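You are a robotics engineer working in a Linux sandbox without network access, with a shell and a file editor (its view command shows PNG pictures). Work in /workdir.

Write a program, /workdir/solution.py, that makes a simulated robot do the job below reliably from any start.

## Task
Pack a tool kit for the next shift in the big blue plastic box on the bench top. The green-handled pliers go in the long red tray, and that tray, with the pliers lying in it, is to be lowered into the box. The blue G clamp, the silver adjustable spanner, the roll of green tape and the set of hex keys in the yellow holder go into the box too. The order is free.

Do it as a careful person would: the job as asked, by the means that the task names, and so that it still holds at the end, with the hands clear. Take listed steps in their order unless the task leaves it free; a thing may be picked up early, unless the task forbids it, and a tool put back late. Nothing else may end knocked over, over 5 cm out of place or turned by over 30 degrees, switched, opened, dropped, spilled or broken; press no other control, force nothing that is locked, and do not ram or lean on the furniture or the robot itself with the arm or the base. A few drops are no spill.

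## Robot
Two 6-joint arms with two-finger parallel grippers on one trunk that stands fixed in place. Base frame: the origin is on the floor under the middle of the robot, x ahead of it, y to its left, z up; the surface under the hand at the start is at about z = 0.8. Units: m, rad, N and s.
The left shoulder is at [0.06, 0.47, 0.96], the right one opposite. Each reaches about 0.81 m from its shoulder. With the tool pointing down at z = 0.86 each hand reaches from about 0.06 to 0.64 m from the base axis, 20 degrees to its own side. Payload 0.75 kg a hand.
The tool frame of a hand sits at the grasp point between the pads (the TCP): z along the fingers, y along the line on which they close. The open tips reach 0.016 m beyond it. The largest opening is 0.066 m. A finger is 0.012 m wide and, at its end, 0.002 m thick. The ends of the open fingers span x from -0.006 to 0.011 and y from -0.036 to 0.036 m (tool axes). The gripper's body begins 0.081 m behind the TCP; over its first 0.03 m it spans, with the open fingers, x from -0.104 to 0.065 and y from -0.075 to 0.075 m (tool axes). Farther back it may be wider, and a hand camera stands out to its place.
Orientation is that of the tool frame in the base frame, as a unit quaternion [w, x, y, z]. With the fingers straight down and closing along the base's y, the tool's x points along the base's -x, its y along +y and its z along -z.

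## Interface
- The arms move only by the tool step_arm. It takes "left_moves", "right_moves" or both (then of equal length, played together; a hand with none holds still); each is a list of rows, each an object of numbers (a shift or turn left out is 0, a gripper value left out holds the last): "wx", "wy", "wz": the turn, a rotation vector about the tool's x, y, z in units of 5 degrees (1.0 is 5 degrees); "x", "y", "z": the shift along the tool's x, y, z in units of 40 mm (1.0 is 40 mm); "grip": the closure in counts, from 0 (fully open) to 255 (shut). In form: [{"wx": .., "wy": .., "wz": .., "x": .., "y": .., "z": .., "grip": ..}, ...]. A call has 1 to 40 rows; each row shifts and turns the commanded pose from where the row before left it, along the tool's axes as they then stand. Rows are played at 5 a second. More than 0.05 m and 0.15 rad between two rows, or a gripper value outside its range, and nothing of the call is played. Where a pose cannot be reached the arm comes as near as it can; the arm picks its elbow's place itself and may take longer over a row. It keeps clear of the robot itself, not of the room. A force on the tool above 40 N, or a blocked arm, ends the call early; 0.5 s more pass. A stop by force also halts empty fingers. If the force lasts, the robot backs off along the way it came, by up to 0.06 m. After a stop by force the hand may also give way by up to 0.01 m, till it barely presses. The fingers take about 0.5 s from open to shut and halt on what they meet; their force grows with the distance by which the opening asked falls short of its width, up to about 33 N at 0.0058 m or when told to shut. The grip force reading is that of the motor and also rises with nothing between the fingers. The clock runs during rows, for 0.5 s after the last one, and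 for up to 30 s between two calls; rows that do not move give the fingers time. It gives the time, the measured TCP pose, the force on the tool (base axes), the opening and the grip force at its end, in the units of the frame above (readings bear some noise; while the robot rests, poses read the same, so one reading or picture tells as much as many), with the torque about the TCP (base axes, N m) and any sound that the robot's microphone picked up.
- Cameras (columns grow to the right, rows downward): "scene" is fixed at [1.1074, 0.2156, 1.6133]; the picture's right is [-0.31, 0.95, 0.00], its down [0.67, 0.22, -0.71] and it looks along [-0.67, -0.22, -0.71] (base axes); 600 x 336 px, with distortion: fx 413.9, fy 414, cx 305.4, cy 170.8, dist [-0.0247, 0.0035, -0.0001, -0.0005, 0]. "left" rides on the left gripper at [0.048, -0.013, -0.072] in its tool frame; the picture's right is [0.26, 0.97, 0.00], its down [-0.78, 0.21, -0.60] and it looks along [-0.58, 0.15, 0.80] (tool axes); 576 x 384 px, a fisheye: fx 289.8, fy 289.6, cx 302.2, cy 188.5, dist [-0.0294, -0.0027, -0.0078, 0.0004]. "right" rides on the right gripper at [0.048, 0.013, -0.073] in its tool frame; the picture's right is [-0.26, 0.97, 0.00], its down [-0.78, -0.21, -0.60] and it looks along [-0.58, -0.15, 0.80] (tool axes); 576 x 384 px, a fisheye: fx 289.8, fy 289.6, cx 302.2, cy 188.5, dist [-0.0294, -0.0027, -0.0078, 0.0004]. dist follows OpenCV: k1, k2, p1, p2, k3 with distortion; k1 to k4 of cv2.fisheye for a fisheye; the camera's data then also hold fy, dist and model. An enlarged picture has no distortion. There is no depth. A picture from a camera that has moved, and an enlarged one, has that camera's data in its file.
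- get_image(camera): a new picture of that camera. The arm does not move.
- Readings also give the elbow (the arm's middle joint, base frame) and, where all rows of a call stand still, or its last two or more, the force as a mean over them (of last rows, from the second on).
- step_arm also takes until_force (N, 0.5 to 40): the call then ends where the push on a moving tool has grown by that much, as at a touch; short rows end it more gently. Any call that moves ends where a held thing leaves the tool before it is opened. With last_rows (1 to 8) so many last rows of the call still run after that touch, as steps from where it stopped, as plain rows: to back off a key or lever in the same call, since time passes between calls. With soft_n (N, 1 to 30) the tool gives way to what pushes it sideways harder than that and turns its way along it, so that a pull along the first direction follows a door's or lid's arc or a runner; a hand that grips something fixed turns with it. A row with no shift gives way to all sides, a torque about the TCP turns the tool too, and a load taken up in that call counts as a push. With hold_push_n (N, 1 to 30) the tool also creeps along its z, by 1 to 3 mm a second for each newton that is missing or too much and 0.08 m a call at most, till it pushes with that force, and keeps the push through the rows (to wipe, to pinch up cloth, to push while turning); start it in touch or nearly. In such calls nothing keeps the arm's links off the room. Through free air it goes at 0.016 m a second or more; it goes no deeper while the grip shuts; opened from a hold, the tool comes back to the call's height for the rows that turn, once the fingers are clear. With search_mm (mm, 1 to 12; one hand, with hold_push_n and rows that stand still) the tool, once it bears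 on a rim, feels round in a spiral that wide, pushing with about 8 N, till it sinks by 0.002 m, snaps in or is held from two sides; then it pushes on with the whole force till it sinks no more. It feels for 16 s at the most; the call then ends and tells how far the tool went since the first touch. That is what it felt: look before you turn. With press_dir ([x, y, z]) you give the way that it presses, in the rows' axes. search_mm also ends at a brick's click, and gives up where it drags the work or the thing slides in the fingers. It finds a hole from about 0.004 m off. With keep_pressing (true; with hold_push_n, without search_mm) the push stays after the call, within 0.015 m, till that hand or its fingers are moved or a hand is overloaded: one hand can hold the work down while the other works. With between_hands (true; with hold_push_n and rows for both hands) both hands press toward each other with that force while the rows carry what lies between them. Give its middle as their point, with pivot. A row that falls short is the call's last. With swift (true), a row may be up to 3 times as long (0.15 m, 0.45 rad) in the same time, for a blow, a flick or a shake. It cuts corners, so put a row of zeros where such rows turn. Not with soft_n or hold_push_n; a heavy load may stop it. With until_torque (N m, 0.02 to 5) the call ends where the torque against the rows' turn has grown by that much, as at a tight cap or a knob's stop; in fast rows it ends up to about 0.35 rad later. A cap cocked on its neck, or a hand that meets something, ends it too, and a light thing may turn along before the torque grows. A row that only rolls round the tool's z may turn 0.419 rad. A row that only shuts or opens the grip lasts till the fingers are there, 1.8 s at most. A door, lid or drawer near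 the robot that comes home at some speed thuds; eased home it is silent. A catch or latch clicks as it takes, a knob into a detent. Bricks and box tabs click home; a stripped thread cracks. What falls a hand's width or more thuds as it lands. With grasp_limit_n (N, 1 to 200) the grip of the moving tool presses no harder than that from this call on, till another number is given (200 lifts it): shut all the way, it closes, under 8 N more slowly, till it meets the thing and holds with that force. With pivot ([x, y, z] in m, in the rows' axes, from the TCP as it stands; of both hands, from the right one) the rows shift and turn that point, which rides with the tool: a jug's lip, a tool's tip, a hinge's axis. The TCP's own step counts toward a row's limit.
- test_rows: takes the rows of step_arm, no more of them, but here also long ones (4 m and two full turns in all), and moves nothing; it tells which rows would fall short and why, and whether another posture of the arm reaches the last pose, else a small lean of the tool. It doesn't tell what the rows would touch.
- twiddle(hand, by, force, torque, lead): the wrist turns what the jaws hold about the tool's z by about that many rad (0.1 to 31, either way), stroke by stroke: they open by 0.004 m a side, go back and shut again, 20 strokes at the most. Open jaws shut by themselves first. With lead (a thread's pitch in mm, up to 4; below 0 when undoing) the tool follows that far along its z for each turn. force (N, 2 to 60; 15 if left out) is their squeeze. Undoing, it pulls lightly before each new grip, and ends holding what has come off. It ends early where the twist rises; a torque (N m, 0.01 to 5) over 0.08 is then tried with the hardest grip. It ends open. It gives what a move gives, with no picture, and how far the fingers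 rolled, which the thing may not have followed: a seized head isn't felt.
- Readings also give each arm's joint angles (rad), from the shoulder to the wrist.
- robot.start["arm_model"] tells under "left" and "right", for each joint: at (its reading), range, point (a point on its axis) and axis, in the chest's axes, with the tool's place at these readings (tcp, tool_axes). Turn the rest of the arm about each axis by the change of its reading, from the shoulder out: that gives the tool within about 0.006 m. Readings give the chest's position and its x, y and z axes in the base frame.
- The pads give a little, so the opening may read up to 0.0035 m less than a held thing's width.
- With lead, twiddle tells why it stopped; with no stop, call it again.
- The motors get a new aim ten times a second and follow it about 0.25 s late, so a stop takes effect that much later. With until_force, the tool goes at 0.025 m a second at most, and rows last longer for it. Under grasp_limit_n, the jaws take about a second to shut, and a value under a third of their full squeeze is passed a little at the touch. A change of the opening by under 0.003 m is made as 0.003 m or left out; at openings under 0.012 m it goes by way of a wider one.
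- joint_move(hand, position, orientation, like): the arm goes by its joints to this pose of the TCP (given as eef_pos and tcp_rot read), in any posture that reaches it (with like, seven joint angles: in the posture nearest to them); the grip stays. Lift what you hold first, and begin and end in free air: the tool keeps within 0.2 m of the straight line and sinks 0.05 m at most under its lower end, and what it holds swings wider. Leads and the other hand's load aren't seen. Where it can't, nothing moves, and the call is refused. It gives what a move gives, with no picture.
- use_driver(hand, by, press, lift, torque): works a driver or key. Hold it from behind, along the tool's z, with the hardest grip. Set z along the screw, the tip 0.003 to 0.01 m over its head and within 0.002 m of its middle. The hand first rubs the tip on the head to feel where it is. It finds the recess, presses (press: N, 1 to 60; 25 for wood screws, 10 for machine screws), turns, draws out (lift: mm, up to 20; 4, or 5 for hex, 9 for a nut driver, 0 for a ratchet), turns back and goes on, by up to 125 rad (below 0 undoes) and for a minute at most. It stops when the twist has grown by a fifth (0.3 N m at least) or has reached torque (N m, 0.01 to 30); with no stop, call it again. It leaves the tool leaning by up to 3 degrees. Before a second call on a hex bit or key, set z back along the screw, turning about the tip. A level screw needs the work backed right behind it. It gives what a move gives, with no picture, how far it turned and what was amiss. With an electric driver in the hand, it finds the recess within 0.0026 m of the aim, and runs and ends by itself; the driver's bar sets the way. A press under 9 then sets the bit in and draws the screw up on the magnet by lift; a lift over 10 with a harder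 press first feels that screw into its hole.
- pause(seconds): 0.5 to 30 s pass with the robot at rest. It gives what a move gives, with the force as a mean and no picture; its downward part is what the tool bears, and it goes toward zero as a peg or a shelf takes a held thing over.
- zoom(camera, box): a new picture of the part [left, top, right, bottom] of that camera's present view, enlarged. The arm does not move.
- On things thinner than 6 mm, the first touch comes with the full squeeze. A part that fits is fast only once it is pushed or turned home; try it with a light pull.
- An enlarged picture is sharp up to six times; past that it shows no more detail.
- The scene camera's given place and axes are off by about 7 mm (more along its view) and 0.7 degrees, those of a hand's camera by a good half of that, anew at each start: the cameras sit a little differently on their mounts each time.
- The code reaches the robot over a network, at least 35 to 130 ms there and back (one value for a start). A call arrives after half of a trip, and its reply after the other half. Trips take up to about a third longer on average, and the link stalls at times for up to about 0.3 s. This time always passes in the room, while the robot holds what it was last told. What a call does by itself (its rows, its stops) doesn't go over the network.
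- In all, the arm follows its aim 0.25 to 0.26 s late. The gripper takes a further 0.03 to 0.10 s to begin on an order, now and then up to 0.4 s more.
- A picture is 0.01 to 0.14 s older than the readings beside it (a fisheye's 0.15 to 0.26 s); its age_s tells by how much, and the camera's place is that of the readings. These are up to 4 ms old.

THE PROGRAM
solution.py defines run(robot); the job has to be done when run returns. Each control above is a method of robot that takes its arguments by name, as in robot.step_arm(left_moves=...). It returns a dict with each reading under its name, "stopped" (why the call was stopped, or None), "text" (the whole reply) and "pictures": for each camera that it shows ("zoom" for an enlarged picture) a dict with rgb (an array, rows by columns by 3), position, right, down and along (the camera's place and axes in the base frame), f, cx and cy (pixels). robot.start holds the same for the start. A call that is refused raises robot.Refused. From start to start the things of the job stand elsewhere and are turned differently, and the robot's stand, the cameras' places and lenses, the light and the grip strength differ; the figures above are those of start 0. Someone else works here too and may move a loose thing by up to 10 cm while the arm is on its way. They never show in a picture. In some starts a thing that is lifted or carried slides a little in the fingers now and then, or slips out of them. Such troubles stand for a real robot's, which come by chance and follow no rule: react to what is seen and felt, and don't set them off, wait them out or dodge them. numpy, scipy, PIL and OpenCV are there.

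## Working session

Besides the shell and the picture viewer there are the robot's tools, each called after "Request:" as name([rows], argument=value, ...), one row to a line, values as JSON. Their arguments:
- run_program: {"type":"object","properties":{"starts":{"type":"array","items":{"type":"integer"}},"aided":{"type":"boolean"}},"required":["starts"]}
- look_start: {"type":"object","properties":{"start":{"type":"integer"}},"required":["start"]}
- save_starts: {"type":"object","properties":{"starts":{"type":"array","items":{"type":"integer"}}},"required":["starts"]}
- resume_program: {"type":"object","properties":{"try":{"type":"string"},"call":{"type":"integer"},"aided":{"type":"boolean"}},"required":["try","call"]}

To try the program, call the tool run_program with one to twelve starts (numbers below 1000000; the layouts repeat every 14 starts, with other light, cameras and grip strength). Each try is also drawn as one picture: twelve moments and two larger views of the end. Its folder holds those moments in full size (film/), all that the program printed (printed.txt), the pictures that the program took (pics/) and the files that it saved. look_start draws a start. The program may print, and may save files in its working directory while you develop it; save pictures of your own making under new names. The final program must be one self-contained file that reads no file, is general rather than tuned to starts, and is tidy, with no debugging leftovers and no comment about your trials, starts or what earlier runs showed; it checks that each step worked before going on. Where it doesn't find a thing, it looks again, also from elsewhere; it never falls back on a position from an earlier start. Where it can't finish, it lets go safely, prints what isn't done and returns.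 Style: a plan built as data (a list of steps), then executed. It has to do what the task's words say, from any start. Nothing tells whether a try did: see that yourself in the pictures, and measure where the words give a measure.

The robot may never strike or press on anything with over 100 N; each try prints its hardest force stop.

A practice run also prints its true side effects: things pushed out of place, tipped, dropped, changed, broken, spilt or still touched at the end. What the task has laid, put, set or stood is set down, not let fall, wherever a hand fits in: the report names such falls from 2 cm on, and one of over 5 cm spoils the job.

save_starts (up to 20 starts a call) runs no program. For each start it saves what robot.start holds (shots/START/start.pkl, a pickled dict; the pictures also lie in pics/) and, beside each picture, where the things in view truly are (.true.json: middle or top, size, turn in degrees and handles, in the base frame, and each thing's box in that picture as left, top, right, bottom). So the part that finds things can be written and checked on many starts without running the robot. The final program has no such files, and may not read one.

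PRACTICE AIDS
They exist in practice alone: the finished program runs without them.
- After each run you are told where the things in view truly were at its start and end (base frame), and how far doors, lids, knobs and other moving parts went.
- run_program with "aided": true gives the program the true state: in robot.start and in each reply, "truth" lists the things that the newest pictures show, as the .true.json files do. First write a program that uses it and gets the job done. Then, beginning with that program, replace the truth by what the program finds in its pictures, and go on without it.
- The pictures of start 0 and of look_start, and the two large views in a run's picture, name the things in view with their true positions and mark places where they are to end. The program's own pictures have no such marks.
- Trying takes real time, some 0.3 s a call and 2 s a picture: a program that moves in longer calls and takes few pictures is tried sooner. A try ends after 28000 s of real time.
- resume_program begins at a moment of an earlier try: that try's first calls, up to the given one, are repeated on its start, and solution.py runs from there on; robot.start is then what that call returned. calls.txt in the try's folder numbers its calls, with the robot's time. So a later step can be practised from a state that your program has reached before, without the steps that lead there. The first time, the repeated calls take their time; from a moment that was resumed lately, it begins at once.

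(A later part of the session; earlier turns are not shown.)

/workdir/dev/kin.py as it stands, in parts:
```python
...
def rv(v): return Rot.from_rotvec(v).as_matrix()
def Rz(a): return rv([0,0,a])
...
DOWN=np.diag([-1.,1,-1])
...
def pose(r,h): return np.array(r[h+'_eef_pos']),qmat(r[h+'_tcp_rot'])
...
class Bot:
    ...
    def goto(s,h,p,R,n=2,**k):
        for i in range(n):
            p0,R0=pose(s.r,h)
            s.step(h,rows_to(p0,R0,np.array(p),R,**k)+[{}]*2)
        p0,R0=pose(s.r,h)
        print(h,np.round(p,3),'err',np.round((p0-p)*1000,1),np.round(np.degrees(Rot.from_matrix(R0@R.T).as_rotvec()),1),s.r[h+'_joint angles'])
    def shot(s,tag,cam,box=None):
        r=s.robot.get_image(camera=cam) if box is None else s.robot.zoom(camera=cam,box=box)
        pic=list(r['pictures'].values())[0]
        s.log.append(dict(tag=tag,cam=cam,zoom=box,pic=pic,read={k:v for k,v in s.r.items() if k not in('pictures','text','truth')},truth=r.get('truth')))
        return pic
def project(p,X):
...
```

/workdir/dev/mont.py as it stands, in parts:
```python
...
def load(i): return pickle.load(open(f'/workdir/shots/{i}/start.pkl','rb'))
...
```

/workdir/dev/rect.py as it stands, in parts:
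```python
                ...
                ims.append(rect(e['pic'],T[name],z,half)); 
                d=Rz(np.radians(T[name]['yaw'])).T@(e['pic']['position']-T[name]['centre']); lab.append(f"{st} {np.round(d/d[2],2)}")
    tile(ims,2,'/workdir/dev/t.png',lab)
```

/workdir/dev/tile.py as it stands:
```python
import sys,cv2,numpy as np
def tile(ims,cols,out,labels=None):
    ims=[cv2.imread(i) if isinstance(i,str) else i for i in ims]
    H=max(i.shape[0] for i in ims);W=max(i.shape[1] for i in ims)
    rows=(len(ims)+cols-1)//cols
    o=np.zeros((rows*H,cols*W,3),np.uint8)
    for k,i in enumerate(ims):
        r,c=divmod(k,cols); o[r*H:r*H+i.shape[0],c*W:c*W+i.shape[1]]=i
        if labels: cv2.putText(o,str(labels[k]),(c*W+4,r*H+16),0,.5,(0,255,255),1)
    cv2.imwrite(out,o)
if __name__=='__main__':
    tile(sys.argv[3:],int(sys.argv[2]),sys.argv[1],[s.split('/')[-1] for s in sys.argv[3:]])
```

View /workdir/dev/t1.png

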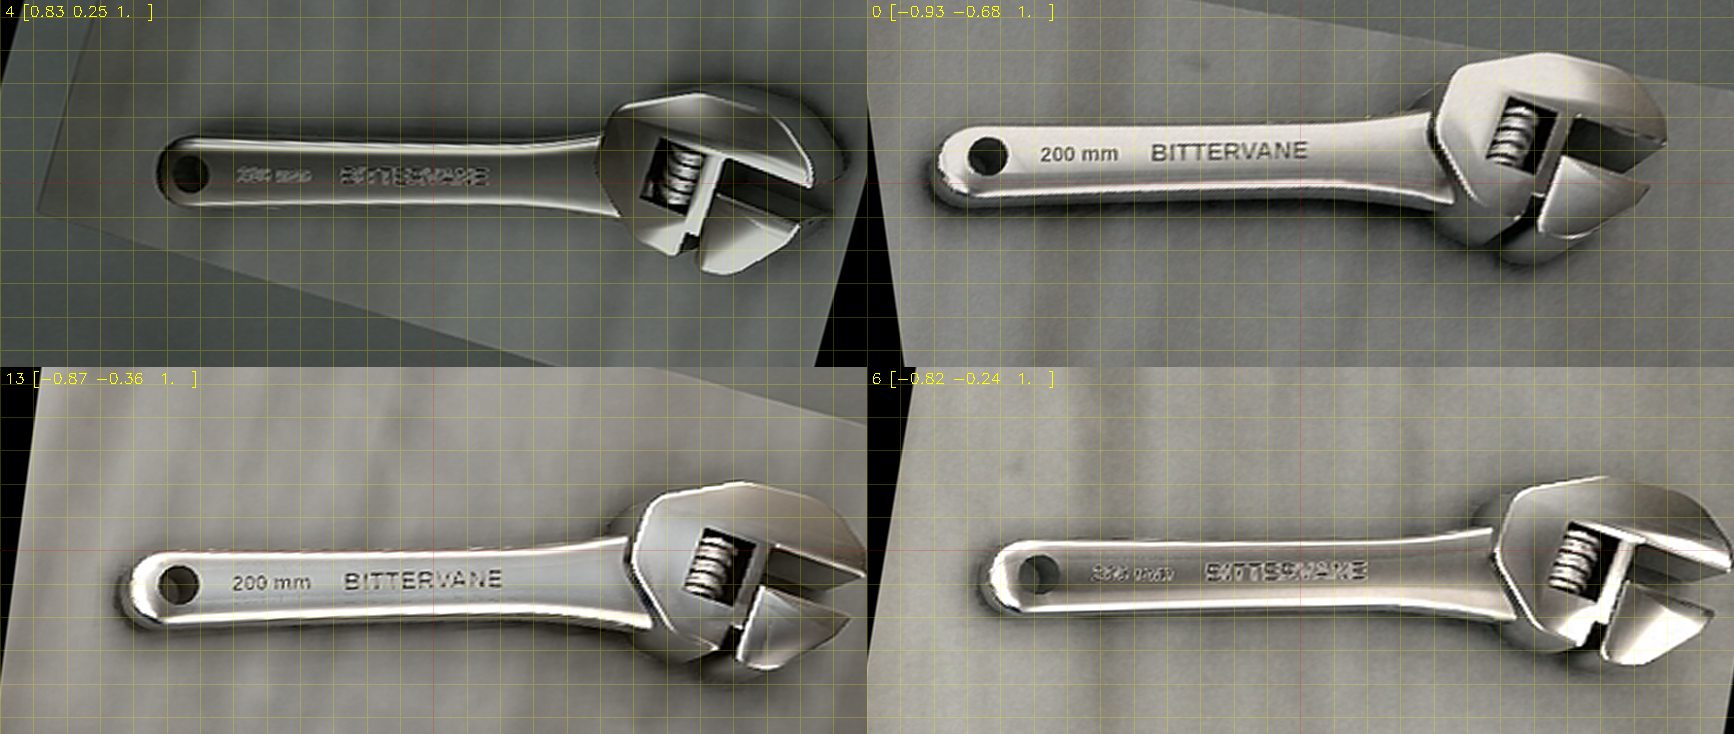

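View /workdir/dev/t2.png

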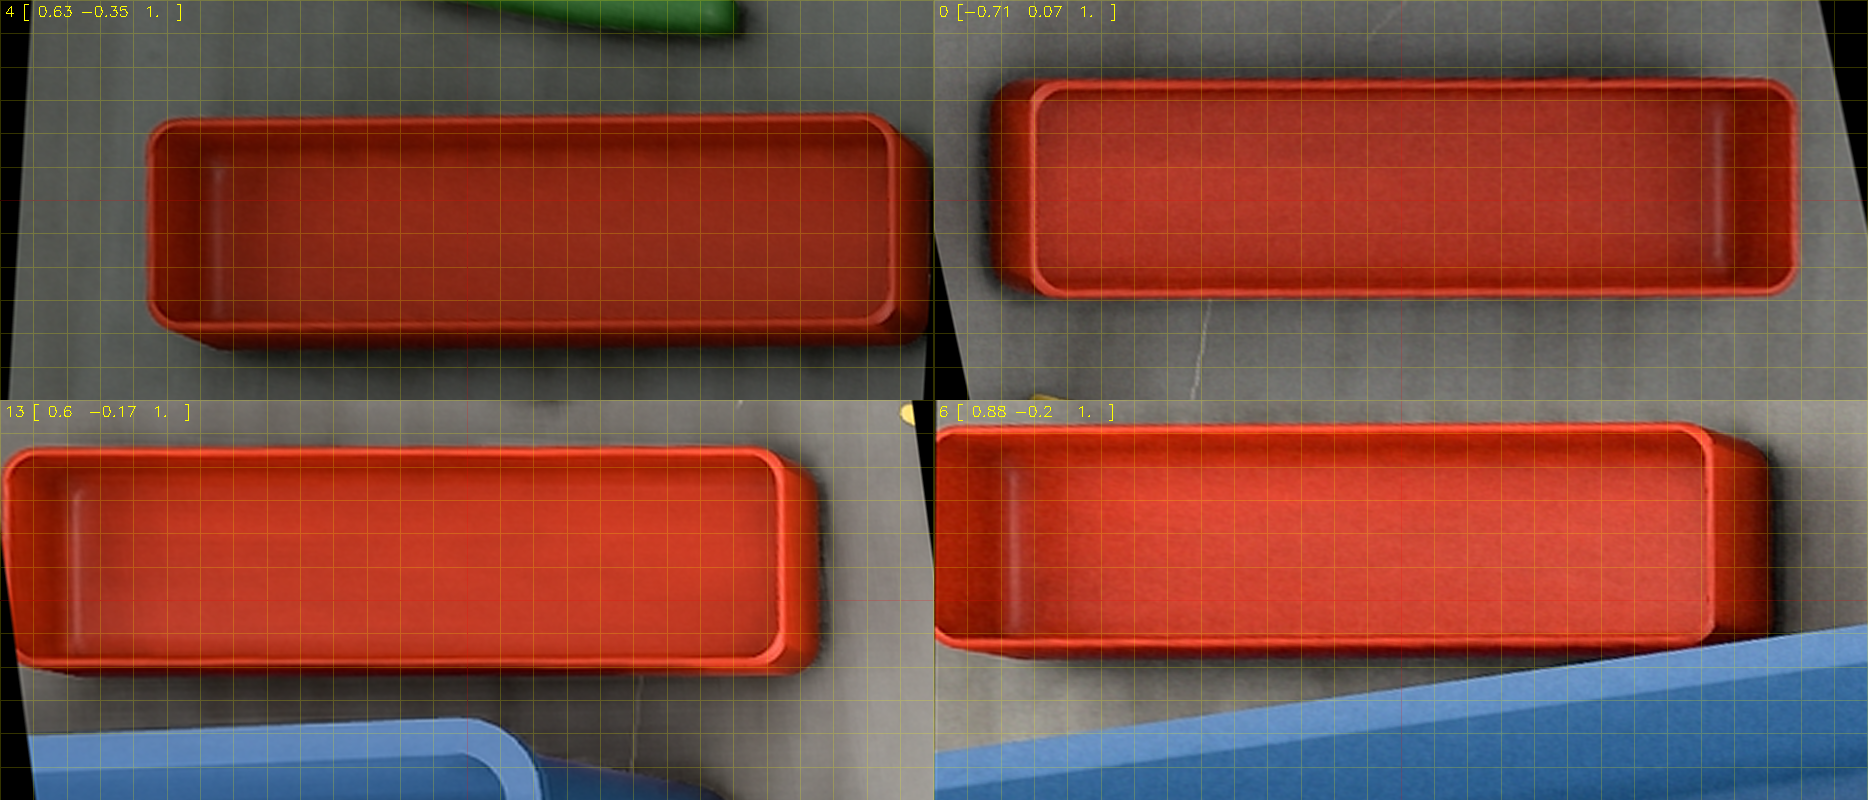

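View /workdir/dev/t3.png

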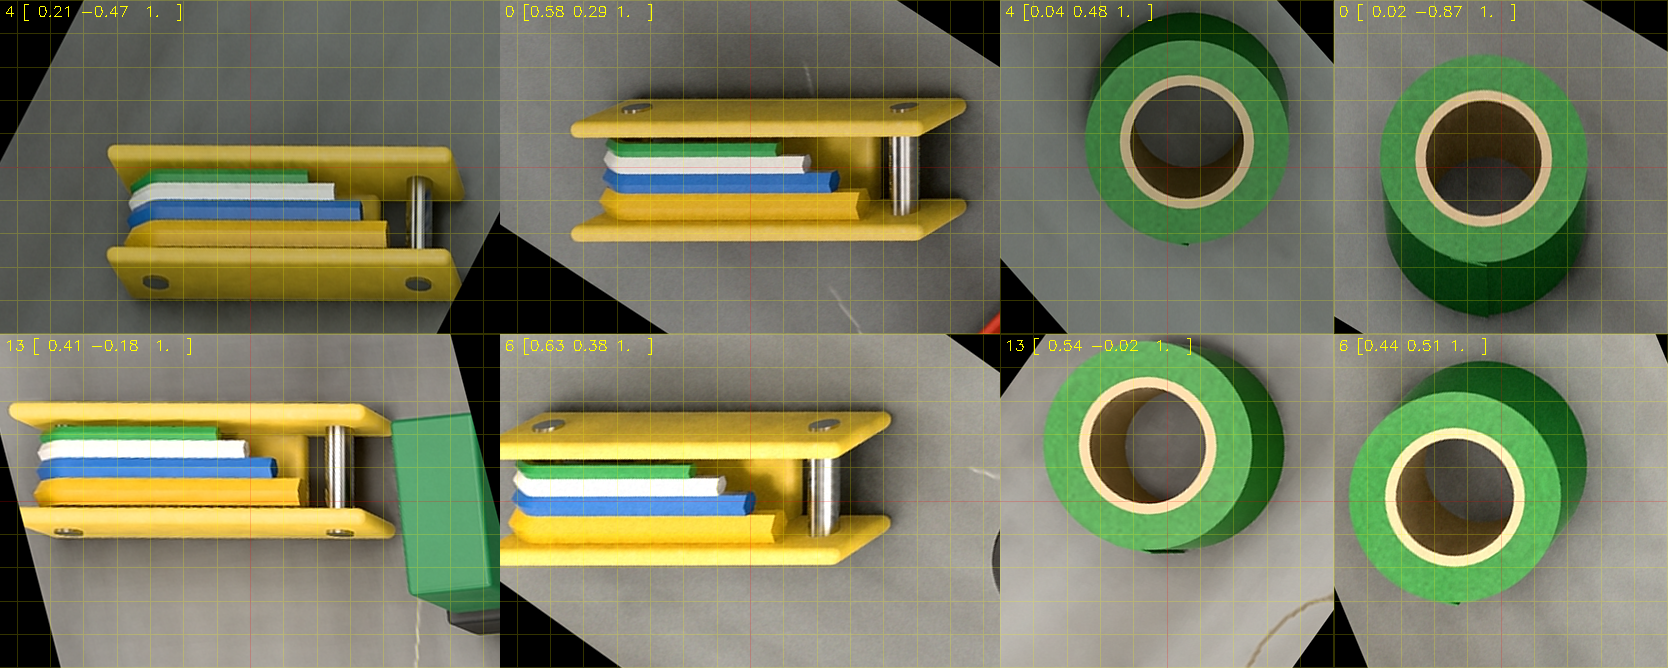

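```bash
cd /workdir; cat > dev/v1.py <<'E'
import sys; sys.path.insert(0,'/workdir/dev')
from kin import *
from tile import tile
import pickle,cv2
L=pickle.load(open(f'/workdir/runs/003_start4/log.pkl','rb'))
T={t['name']:t for t in L['start']['truth']}
ims=[];lab=[]
P=[e for e in L['log'] if e['tag']=='pose']
for k in (0,2,5,10,12,13,14,16,22):
    e=P[k]; im=e['pic']['rgb'][:,:,::-1].copy()
    for t in T.values():
        c=np.array([np.array(t['centre'])+Rz(np.radians(t['yaw']))@(np.array(t['size'])*[i,j,1]/2) for i,j in((1,1),(1,-1),(-1,-1),(-1,1),(1,1))])
        pts=np.concatenate([np.linspace(c[i],c[i+1],12) for i in range(4)])
        cv2.polylines(im,[project(e['pic'],pts).astype(np.int32)],False,(255,0,255),1)
    ims.append(im); lab.append(f"{e['cam']} {e['read'][e['cam']+'_eef_pos']}")
tile(ims,3,'/workdir/dev/t.png',lab)
print(P[0]['truth'][:2])
E
python3 dev/v1.py
```

```text
[{'name': 'pliers', 'centre': [0.422, 0.413, 0.808], 'size': [0.173, 0.04, 0.016], 'yaw': 179.0, 'tilt': 1, 'foot_top_z': [0.798, 0.817], 'handles': [[0.463, 0.404, 0.807]]}, {'name': 'pin tray', 'centre': [0.458, 0.309, 0.812], 'size': [0.23, 0.065, 0.025], 'yaw': 4.0, 'tilt': 0, 'foot_top_z': [0.8, 0.825]}]
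```

View /workdir/dev/t.png

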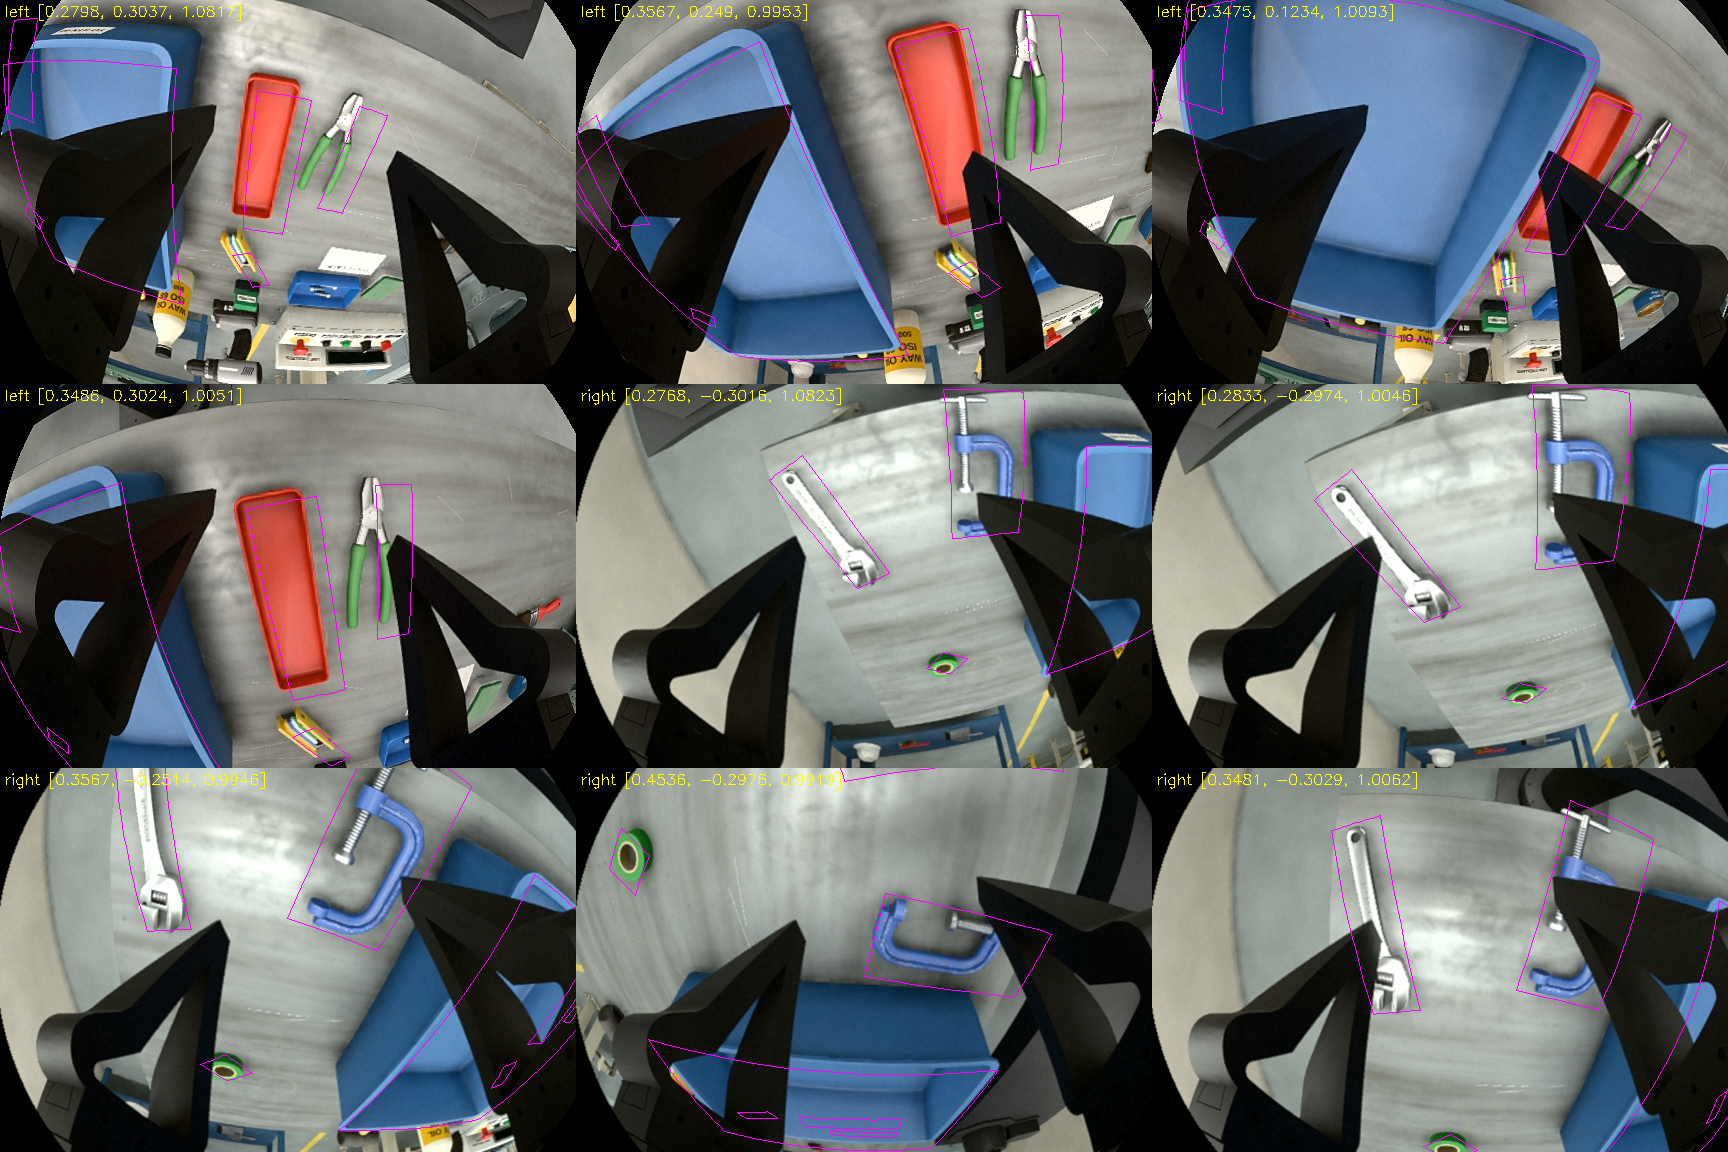

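```bash
cd /workdir; cat > solution.py <<'E'
import sys; sys.path.insert(0,'/workdir/dev')
from kin import *
import pickle, io, contextlib
def run(robot):
  with contextlib.redirect_stdout(open('out.txt','w')):
    b=Bot(robot); s=robot.start
    T={t['name']:t for t in s['truth']}
    p=s['pictures']['scene']
    def zoomon(tag,pts,pad=4):
        uv=project(p,pts); lo=uv.min(0)-pad; hi=uv.max(0)+pad
        lo=np.maximum(lo,0); hi=np.minimum(hi,[600,336])
        if (hi-lo).min()>10: b.shot(tag,'scene',[int(lo[0]),int(lo[1]),int(hi[0]),int(hi[1])])
    t=T['parts tote']
    b.goto('right',[.28,-.42,1.08],DOWN)
    b.goto('left',[.28,.42,1.08],DOWN)
    for i in(-1,1):
        for j in(-1,1):
            c=np.array(t['centre'])+Rz(np.radians(t['yaw']))@[i*.13,j*.18,0]
            zoomon('corner',[c+[0,0,.07],c-[0,0,.07],c+[0,.05,0],c-[0,.05,0]])
    b.goto('right',[.45,-.35,1.0],DOWN)
    b.goto('left',[.45,.35,1.0],DOWN)
    for g in (0,64,128,192,255):
        b.r=robot.step_arm(left_moves=[{'grip':g}],right_moves=[{'grip':g}])
        b.shot('grip%d'%g,'left'); b.shot('grip%d'%g,'right')
    b.r=robot.step_arm(left_moves=[{'grip':0}],right_moves=[{'grip':0}])
    P=np.array([.45,.35,.98])
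    for yaw,lean in((0,-40),(90,0),(-90,0)):
        R=Rz(np.radians(yaw))@rv([0,np.radians(lean),0])@DOWN
        b.goto('left',P,Rz(np.radians(yaw/2))@DOWN,n=1)
        b.goto('left',P,R)
        zoomon('finger',[P+R@[x,y,z] for x in(-.03,.03) for y in(-.06,.06) for z in(-.08,.02)])
        zoomon('hand',[P+R@[x,y,z] for x in(-.1,.07) for y in(-.08,.08) for z in(-.2,.02)])
        b.goto('left',P,DOWN,n=1)
    pickle.dump(dict(start=s,log=b.log),open('log.pkl','wb'))
E
```

```text
(no output)
```

Request:
run_program(starts=[2], aided=true)

```text
start 2: the program ran to its end; ended at 50 s after 46 calls; force stops 0; side effects: none; picture: runs/004_start2/film.png
truly, at the start (base frame, m): pliers middle [0.349, 0.45, 0.808], turned 26.0 degrees; pin tray middle [0.456, 0.314, 0.812], turned 7.0 degrees; parts tote middle [0.48, 0.0, 0.86], turned -90.0 degrees; g clamp middle [0.453, -0.276, 0.813], turned -24.0 degrees; adjustable spanner middle [0.402, -0.443, 0.808], turned -26.0 degrees; insulating tape middle [0.622, -0.382, 0.809], turned -172.0 degrees; hex key set middle [0.664, 0.295, 0.814], turned 106.0 degrees
truly, at the end (base frame, m): pliers middle [0.349, 0.45, 0.808], turned 26.0 degrees; pin tray middle [0.456, 0.314, 0.812], turned 7.0 degrees; parts tote middle [0.48, 0.0, 0.86], turned -90.0 degrees; g clamp middle [0.453, -0.276, 0.813], turned -24.0 degrees; adjustable spanner middle [0.402, -0.443, 0.808], turned -26.0 degrees; insulating tape middle [0.622, -0.382, 0.809], turned -172.0 degrees; hex key set middle [0.664, 0.295, 0.814], turned 106.0 degrees; route card middle [0.675, 0.5, 0.801], turned -90.0 degrees; pre-inked stamp middle [0.79, 0.3, 0.834], turned -90.0 degrees; screw tray middle [0.775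, 0.47, 0.817], turned -88.0 degrees; cleaning pad middle [0.73, 0.6, 0.816]; oil bottle cap middle [0.81, 0.14, 1.003], turned -90.0 degrees; oil bottle middle [0.81, 0.14, 0.904], turned -90.0 degrees; grease brush middle [0.575, 0.73, 0.807], turned -85.0 degrees
```

```bash
cd /workdir; cat > dev/v2.py <<'E'
import sys; sys.path.insert(0,'/workdir/dev')
from kin import *
from tile import tile
import pickle,cv2
L=pickle.load(open(f'/workdir/runs/004_start2/log.pkl','rb'))
g=lambda e:(255*(e['pic']['rgb'][:,:,::-1]/255.)**(.55 if e['tag']!='corner' else 1)).astype(np.uint8)
ims=[g(e) for e in L['log'] if e['tag'] in('corner','finger','hand')]+[g(e) for e in L['log'] if e['tag'] in('grip128','grip255') and e['cam']=='left']
tile(ims,3,'/workdir/dev/t.png')
E
python3 dev/v2.py
```

```text
(no output)
```

View /workdir/dev/t.png

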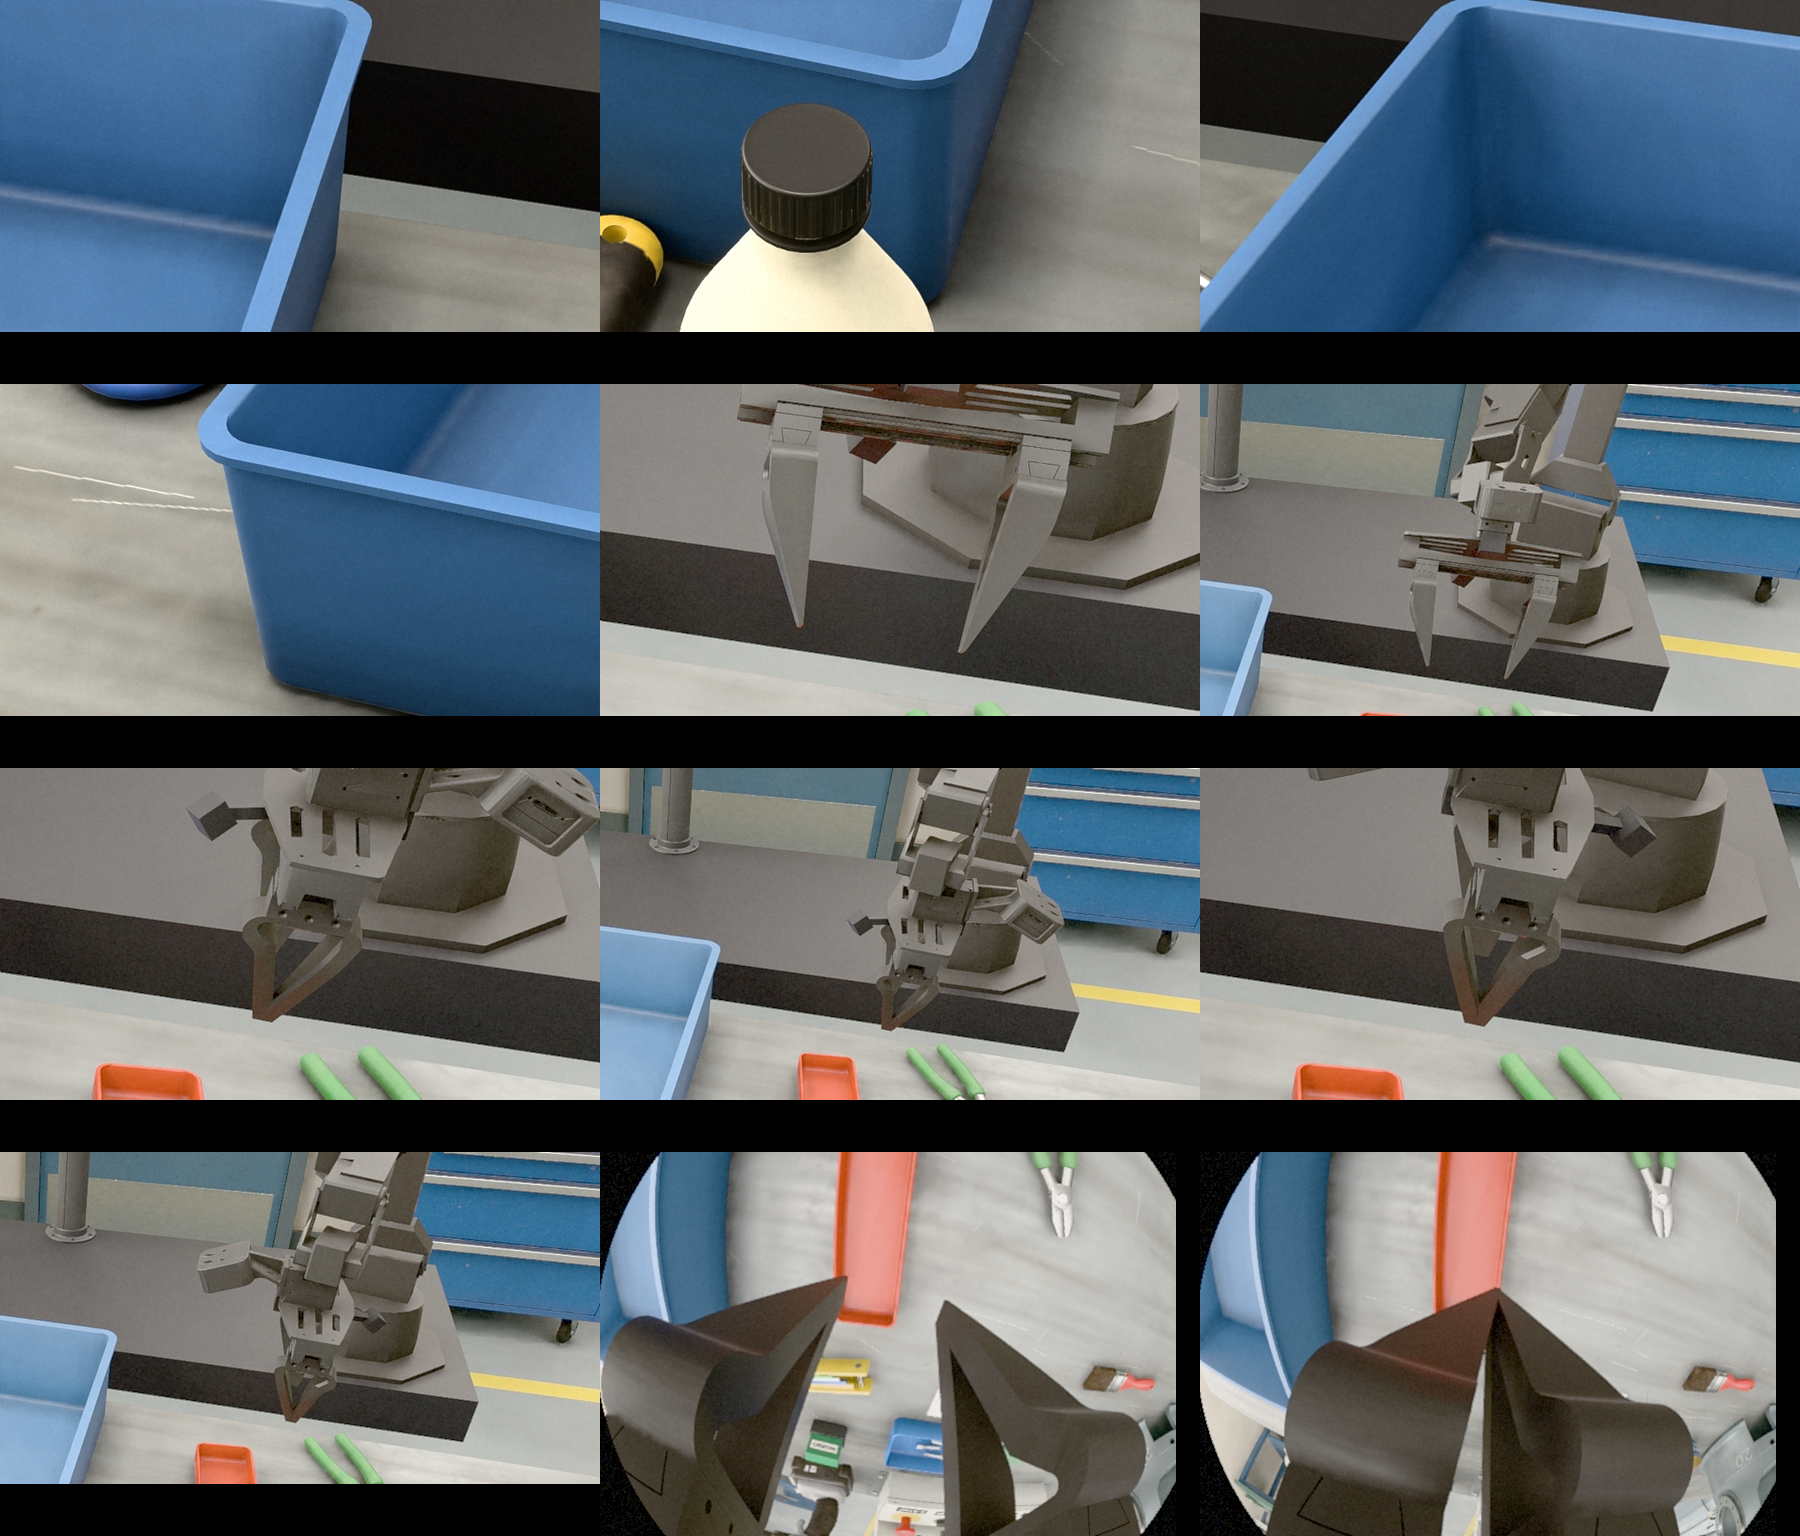

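```bash
cd /workdir; cat > dev/vis.py <<'E'
import numpy as np, cv2
from scipy.spatial.transform import Rotation

def turn(v): return Rotation.from_rotvec(v).as_matrix()
def frame(rot=np.eye(3), at=(0,0,0)):
    T=np.eye(4); T[:3,:3]=rot; T[:3,3]=at; return T
def flat(x,y,yaw,z=0.8): return frame(turn([0,0,yaw]),(x,y,z))
def twist(v): return frame(turn(v[3:]),v[:3])
def untwist(T): return np.r_[T[:3,3],Rotation.from_matrix(T[:3,:3]).as_rotvec()]
def apply(T,P): return np.asarray(P)@T[:3,:3].T+T[:3,3]
inv=np.linalg.inv

def rounded(lx,ly,r,z,n=5,at=(0,0)):
    a=np.concatenate([np.linspace(0,np.pi/2,n)+k*np.pi/2 for k in range(4)])
    c=np.repeat([[1,1],[-1,1],[-1,-1],[1,-1]],n,0)*[lx/2-r,ly/2-r]+at
    return np.c_[c+r*np.c_[np.cos(a),np.sin(a)],np.full(len(a),z)]
def block(x,y,z): return np.array([[i,j,k] for i in x for j in y for k in z],float)
def ball(n=60):
    k=np.arange(n)+.5; z=1-2*k/n; a=k*np.pi*(3-5**.5)
    return 1.025*np.c_[np.sqrt(1-z*z)*np.cos(a),np.sqrt(1-z*z)*np.sin(a),z]
def tube(nodes):
    b=[np.array(n[:3])+ball()*(n[3],n[3],n[-1]) for n in nodes]
    return [np.vstack(p) for p in zip(b,b[1:])]
def drum(x0,x1,y,z,r):
    a=np.linspace(0,2*np.pi,16,endpoint=False)
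    return np.vstack([np.c_[np.full(16,x),y+r*np.cos(a),z+r*np.sin(a)] for x in(x0,x1)])
def prism(xy,z0,z1): return np.array([[x,y,z] for x,y in xy for z in(z0,z1)],float)

def ramp(x,lo,hi): return np.clip((x-lo)/(hi-lo),0,1)
class View:
    def __init__(s,pic):
        s.pic=pic
        s.pose=frame(np.c_[pic['right'],pic['down'],pic['along']],pic['position'])
        u,_,vt=np.linalg.svd(s.pose[:3,:3]); s.pose[:3,:3]=u@vt
        rgb=cv2.GaussianBlur(pic['rgb'].astype(np.float32),(0,0),0.7)
        hi,lo=rgb.max(2),rgb.min(2)
        grey=(hi-lo<0.25*hi)&(hi>60)&(hi<240)
        white=np.median(rgb[grey],0) if grey.sum()>2000 else np.full(3,140.)
        s.white=white
        s.rgb=rgb*(white.mean()/white).astype(np.float32); s.maps={}
        s.h,s.w=hi.shape
    def pixels(s,P):
        p=s.pic; x,y,z=P[...,0],P[...,1],P[...,2]; k=p.get('dist'); m=p.get('model')
        if m=='fisheye':
            r=np.hypot(x,y)+1e-12; th=np.minimum(np.arctan2(r,z),1.45); t2=th*th
            g=th*(1+t2*(k[0]+t2*(k[1]+t2*(k[2]+t2*k[3]))))/r; u,v=x*g,y*g
        else:
            z=np.maximum(z,1e-3); u,v=x/z,y/z
            if m:
                r2=np.minimum(u*u+v*v,2); g=1+r2*(k[0]+r2*(k[1]+r2*k[4]))
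                u,v=u*g+2*k[2]*u*v+k[3]*(r2+2*u*u), v*g+k[2]*(r2+2*v*v)+2*k[3]*u*v
        return np.stack([p['cx']+p['f']*u,p['cy']+p.get('fy',p['f'])*v],-1)
    def colour(s,name):
        if name not in s.maps:
            r,g,b=cv2.split(s.rgb); top=s.rgb.max(2)+15
            if name=='green': m=ramp((g-np.maximum(r,b))/top,.06,.26)
            elif name=='red': m=ramp((r-np.maximum(g,b))/top,.15,.45)
            elif name=='yellow': m=ramp((np.minimum(r,1.25*g)-b)/top,.15,.45)*ramp(g/(r+1),.5,.65)
            elif name=='blue': m=ramp((b-r)/top,.10,.36)
            elif name=='violet': m=ramp((b-np.maximum(r,g))/top,.06,.28)
            elif name=='dark': m=1-ramp((top-15)/s.white.mean(),.25,.6)
            elif name=='bright': m=np.log(s.rgb.mean(2)+15)*2
            s.maps[name]=m.astype(np.float32)
        return s.maps[name]
def sample(m,uv,fill=np.nan):
    sh=uv.shape[:-1]; uv=uv.astype(np.float32).reshape(-1,sh[-1],2)
    return cv2.remap(m,uv[...,0],uv[...,1],cv2.INTER_LINEAR,borderMode=cv2.BORDER_CONSTANT,borderValue=fill).reshape(sh)

def outline(parts,eye,step):
    """points on the silhouette seen from eye (object frame), with a neighbour along it"""
    shade=lambda P:(P[:,:2]-eye[:2])/np.maximum(eye[2]-P[:,2:],1e-3)
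    hulls=[P[cv2.convexHull(shade(P).astype(np.float32),returnPoints=False).ravel()] for P in parts]
    pts,dirs=[],[]
    for H in hulls:
        e=np.roll(H,-1,0)-H; L=np.linalg.norm(e,axis=1)+1e-12; c=np.r_[0,np.cumsum(L)]
        at=np.arange(step/2,c[-1],step); k=np.searchsorted(c,at)-1
        d=e[k]/L[k,None]; pts.append(H[k]+d*(at-c[k])[:,None]); dirs.append(d)
    own=np.concatenate([np.full(len(p),i) for i,p in enumerate(pts)])
    pts,dirs=np.vstack(pts),np.vstack(dirs)
    q=shade(pts); t=shade(pts+dirs*1e-4)-q; t/=np.linalg.norm(t,axis=1,keepdims=True)+1e-15
    q=q+np.c_[t[:,1],-t[:,0]]*0.0004/max(eye[2],.03)
    keep=np.ones(len(pts),bool)
    for i,H in enumerate(hulls):
        a=shade(H); e=np.roll(a,-1,0)-a
        ins=(e[:,0]*(q[:,1:]-a[:,1])-e[:,1]*(q[:,:1]-a[:,0])>=0).all(1)
        keep&=~(ins&(own!=i))
    return pts[keep],dirs[keep]

def edges(view,m,T,pts,dirs,reach,mask=None):
    uv=view.pixels(apply(T,pts)); t=view.pixels(apply(T,pts+dirs*1e-4))-uv
    t/=np.linalg.norm(t,axis=1,keepdims=True)+1e-15
    n=np.c_[-t[:,1],t[:,0]]
    k=2 if reach<8 else 3
    s=np.arange(-reach-k-1,reach+k+2)
    line=uv[:,None]+n[:,None]*s[None,:,None]
    v=sample(m,line)
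    if mask is not None: v[~(sample(mask,line)<.5)]=np.nan
    L=len(s)-2*k
    resp=sum(v[:,k-j:k-j+L]-v[:,k+j:k+j+L] for j in range(1,k+1))/k
    seen=np.isfinite(resp[:,L//2])
    resp=np.nan_to_num(resp,nan=0.)
    off=s[k:-k]
    best=np.argmax((resp*(1-.5*(off/(reach+1))**2))[:,1:-1],1)+1
    i=np.arange(len(uv)); a,b,c=resp[i,best-1],resp[i,best],resp[i,best+1]
    d=off[best]+np.clip(.5*(a-c)/np.minimum(a-2*b+c,-1e-6),-1,1)
    return uv,n,d,b*seen,seen

def jac(view,P,n):
    """d(normal pixel offset)/d(twist of points in camera frame)"""
    uv=view.pixels(P); g=np.stack([((view.pixels(P+np.eye(3)[i]*1e-6)-uv)*n).sum(1)/1e-6 for i in range(3)],1)
    return np.c_[g,np.cross(P,g)]

def mirror(parts): return parts+[p*[1,-1,1] for p in parts]
SH={
 'parts tote':('blue',[np.vstack([rounded(.3,.4,.025,.12),rounded(.3,.4,.025,.115)]),np.vstack([rounded(.284,.384,.018,.115),rounded(.272,.372,.018,.002)])]),
 'pin tray':('red',[np.vstack([rounded(.23,.065,.01,.0245),rounded(.226,.061,.009,.001)])]),
 'hex key set':('yellow',mirror([block((-.052,.052),(.013,.018),(0,.0275))])+[block((-.045,.03),(-.013,.013),(0,.02))]),
 'insulating tape':('green',[np.vstack([rounded(.062,.062,.031,z,9) for z in(0,.019)])]),
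}
def tpose(t): return flat(t['centre'][0],t['centre'][1],np.radians(t['yaw']))
def fitcam(view,items,C,sig=(.02,.05),reaches=(24,16,10,6,4,3,3),mask=None,draw=None,C0=None):
    C0=C if C0 is None else C0
    for reach in reaches:
        H=np.diag(np.repeat(sig,3)**-2.); g=-H@untwist(inv(C)@C0); tot=[]
        for col,parts,O in items:
            T=inv(C)@O; eye=inv(T)[:3,3]
            pts,dirs=outline(parts,eye,max(.002,3*np.linalg.norm(eye)/view.pic['f']))
            uv,n,d,st,seen=edges(view,view.colour(col),T,pts,dirs,reach,mask)
            w=(st>.3)/(1+(d/(reach/3))**2)/4
            J=jac(view,apply(T,pts),n); H+=J.T@(J*w[:,None]); g+=J.T@(w*d); tot+=list(np.abs(d[st>.3]))
            if draw is not None and reach==reaches[-1]: last=(uv,n,d,st); draw.append(last)
        C=C@inv(twist(np.linalg.solve(H,g)))
    return C,np.median(tot) if tot else 9,len(tot),np.sqrt(np.diag(inv(H)))
def overlay(view,draw,k=1):
    im=cv2.resize(view.pic['rgb'][:,:,::-1],None,fx=k,fy=k,interpolation=cv2.INTER_CUBIC)
    for uv,n,d,st in draw:
        for a,b,ok in zip(uv,uv+n*d[:,None],st>.3):
            if np.abs(a).max()<2000:
                cv2.circle(im,tuple(int(x) for x in ((a+.5)*k-.5)*16),12,(255,0,255) if ok else (0,255,255),-1,cv2.LINE_AA,4)
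    return im
E
cat > dev/c1.py <<'E'
import sys; sys.path.insert(0,'/workdir/dev')
from vis import *
from tile import tile
import pickle
ims=[];out={}
for st in (4,0,13,6):
    L=pickle.load(open(f'/workdir/runs/003_start{st}/log.pkl','rb'))
    T={t['name']:t for t in L['start']['truth']}
    v=View([e for e in L['log'] if e['tag']=='scene'][0]['pic'])
    dr=[]
    C,res,n,sd=fitcam(v,[(c,p,tpose(T[k])) for k,(c,p) in SH.items()],v.pose,draw=dr,reaches=(16,12,8,6,4,3,3,3))
    e=untwist(inv(v.pose)@C); print(st,np.round(e[:3]*1000,1),np.round(np.degrees(e[3:]),2),round(res,2),n,np.round(sd*1000,1),v.white)
    out[st]=C
    ims.append(overlay(v,dr[-4:],2)[150:,200:1050])
pickle.dump(out,open('/workdir/dev/cams.pkl','wb'))
tile(ims,2,'/workdir/dev/t.png')
E
python3 dev/c1.py
```

```text
4 [-35.4 -13.7  36.1] [-0.4   2.34 -0.97] 0.71 301 [5.3 8.7 2.6 8.4 5.3 3.3] [95.35844 99.3224  94.99669]
0 [ 15.  -17.5  16.9] [-1.43 -0.34  0.9 ] 0.51 292 [8.4 7.2 1.9 6.8 8.1 3.5] [133.0966  129.96878 121.80107]
13 [-17.7 -39.3  29.7] [-3.12  0.47 -0.3 ] 1.59 295 [10.9 11.7  2.5 11.  10.2  4.4] [140.41254  135.87427  127.433266]
6 [-21.4 -13.1  58.3] [-1.65  0.59  0.13] 0.8 276 [ 8.8 13.1  3.8  9.7  6.6  4.3] [149.04251 147.01428 138.6673 ]
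```

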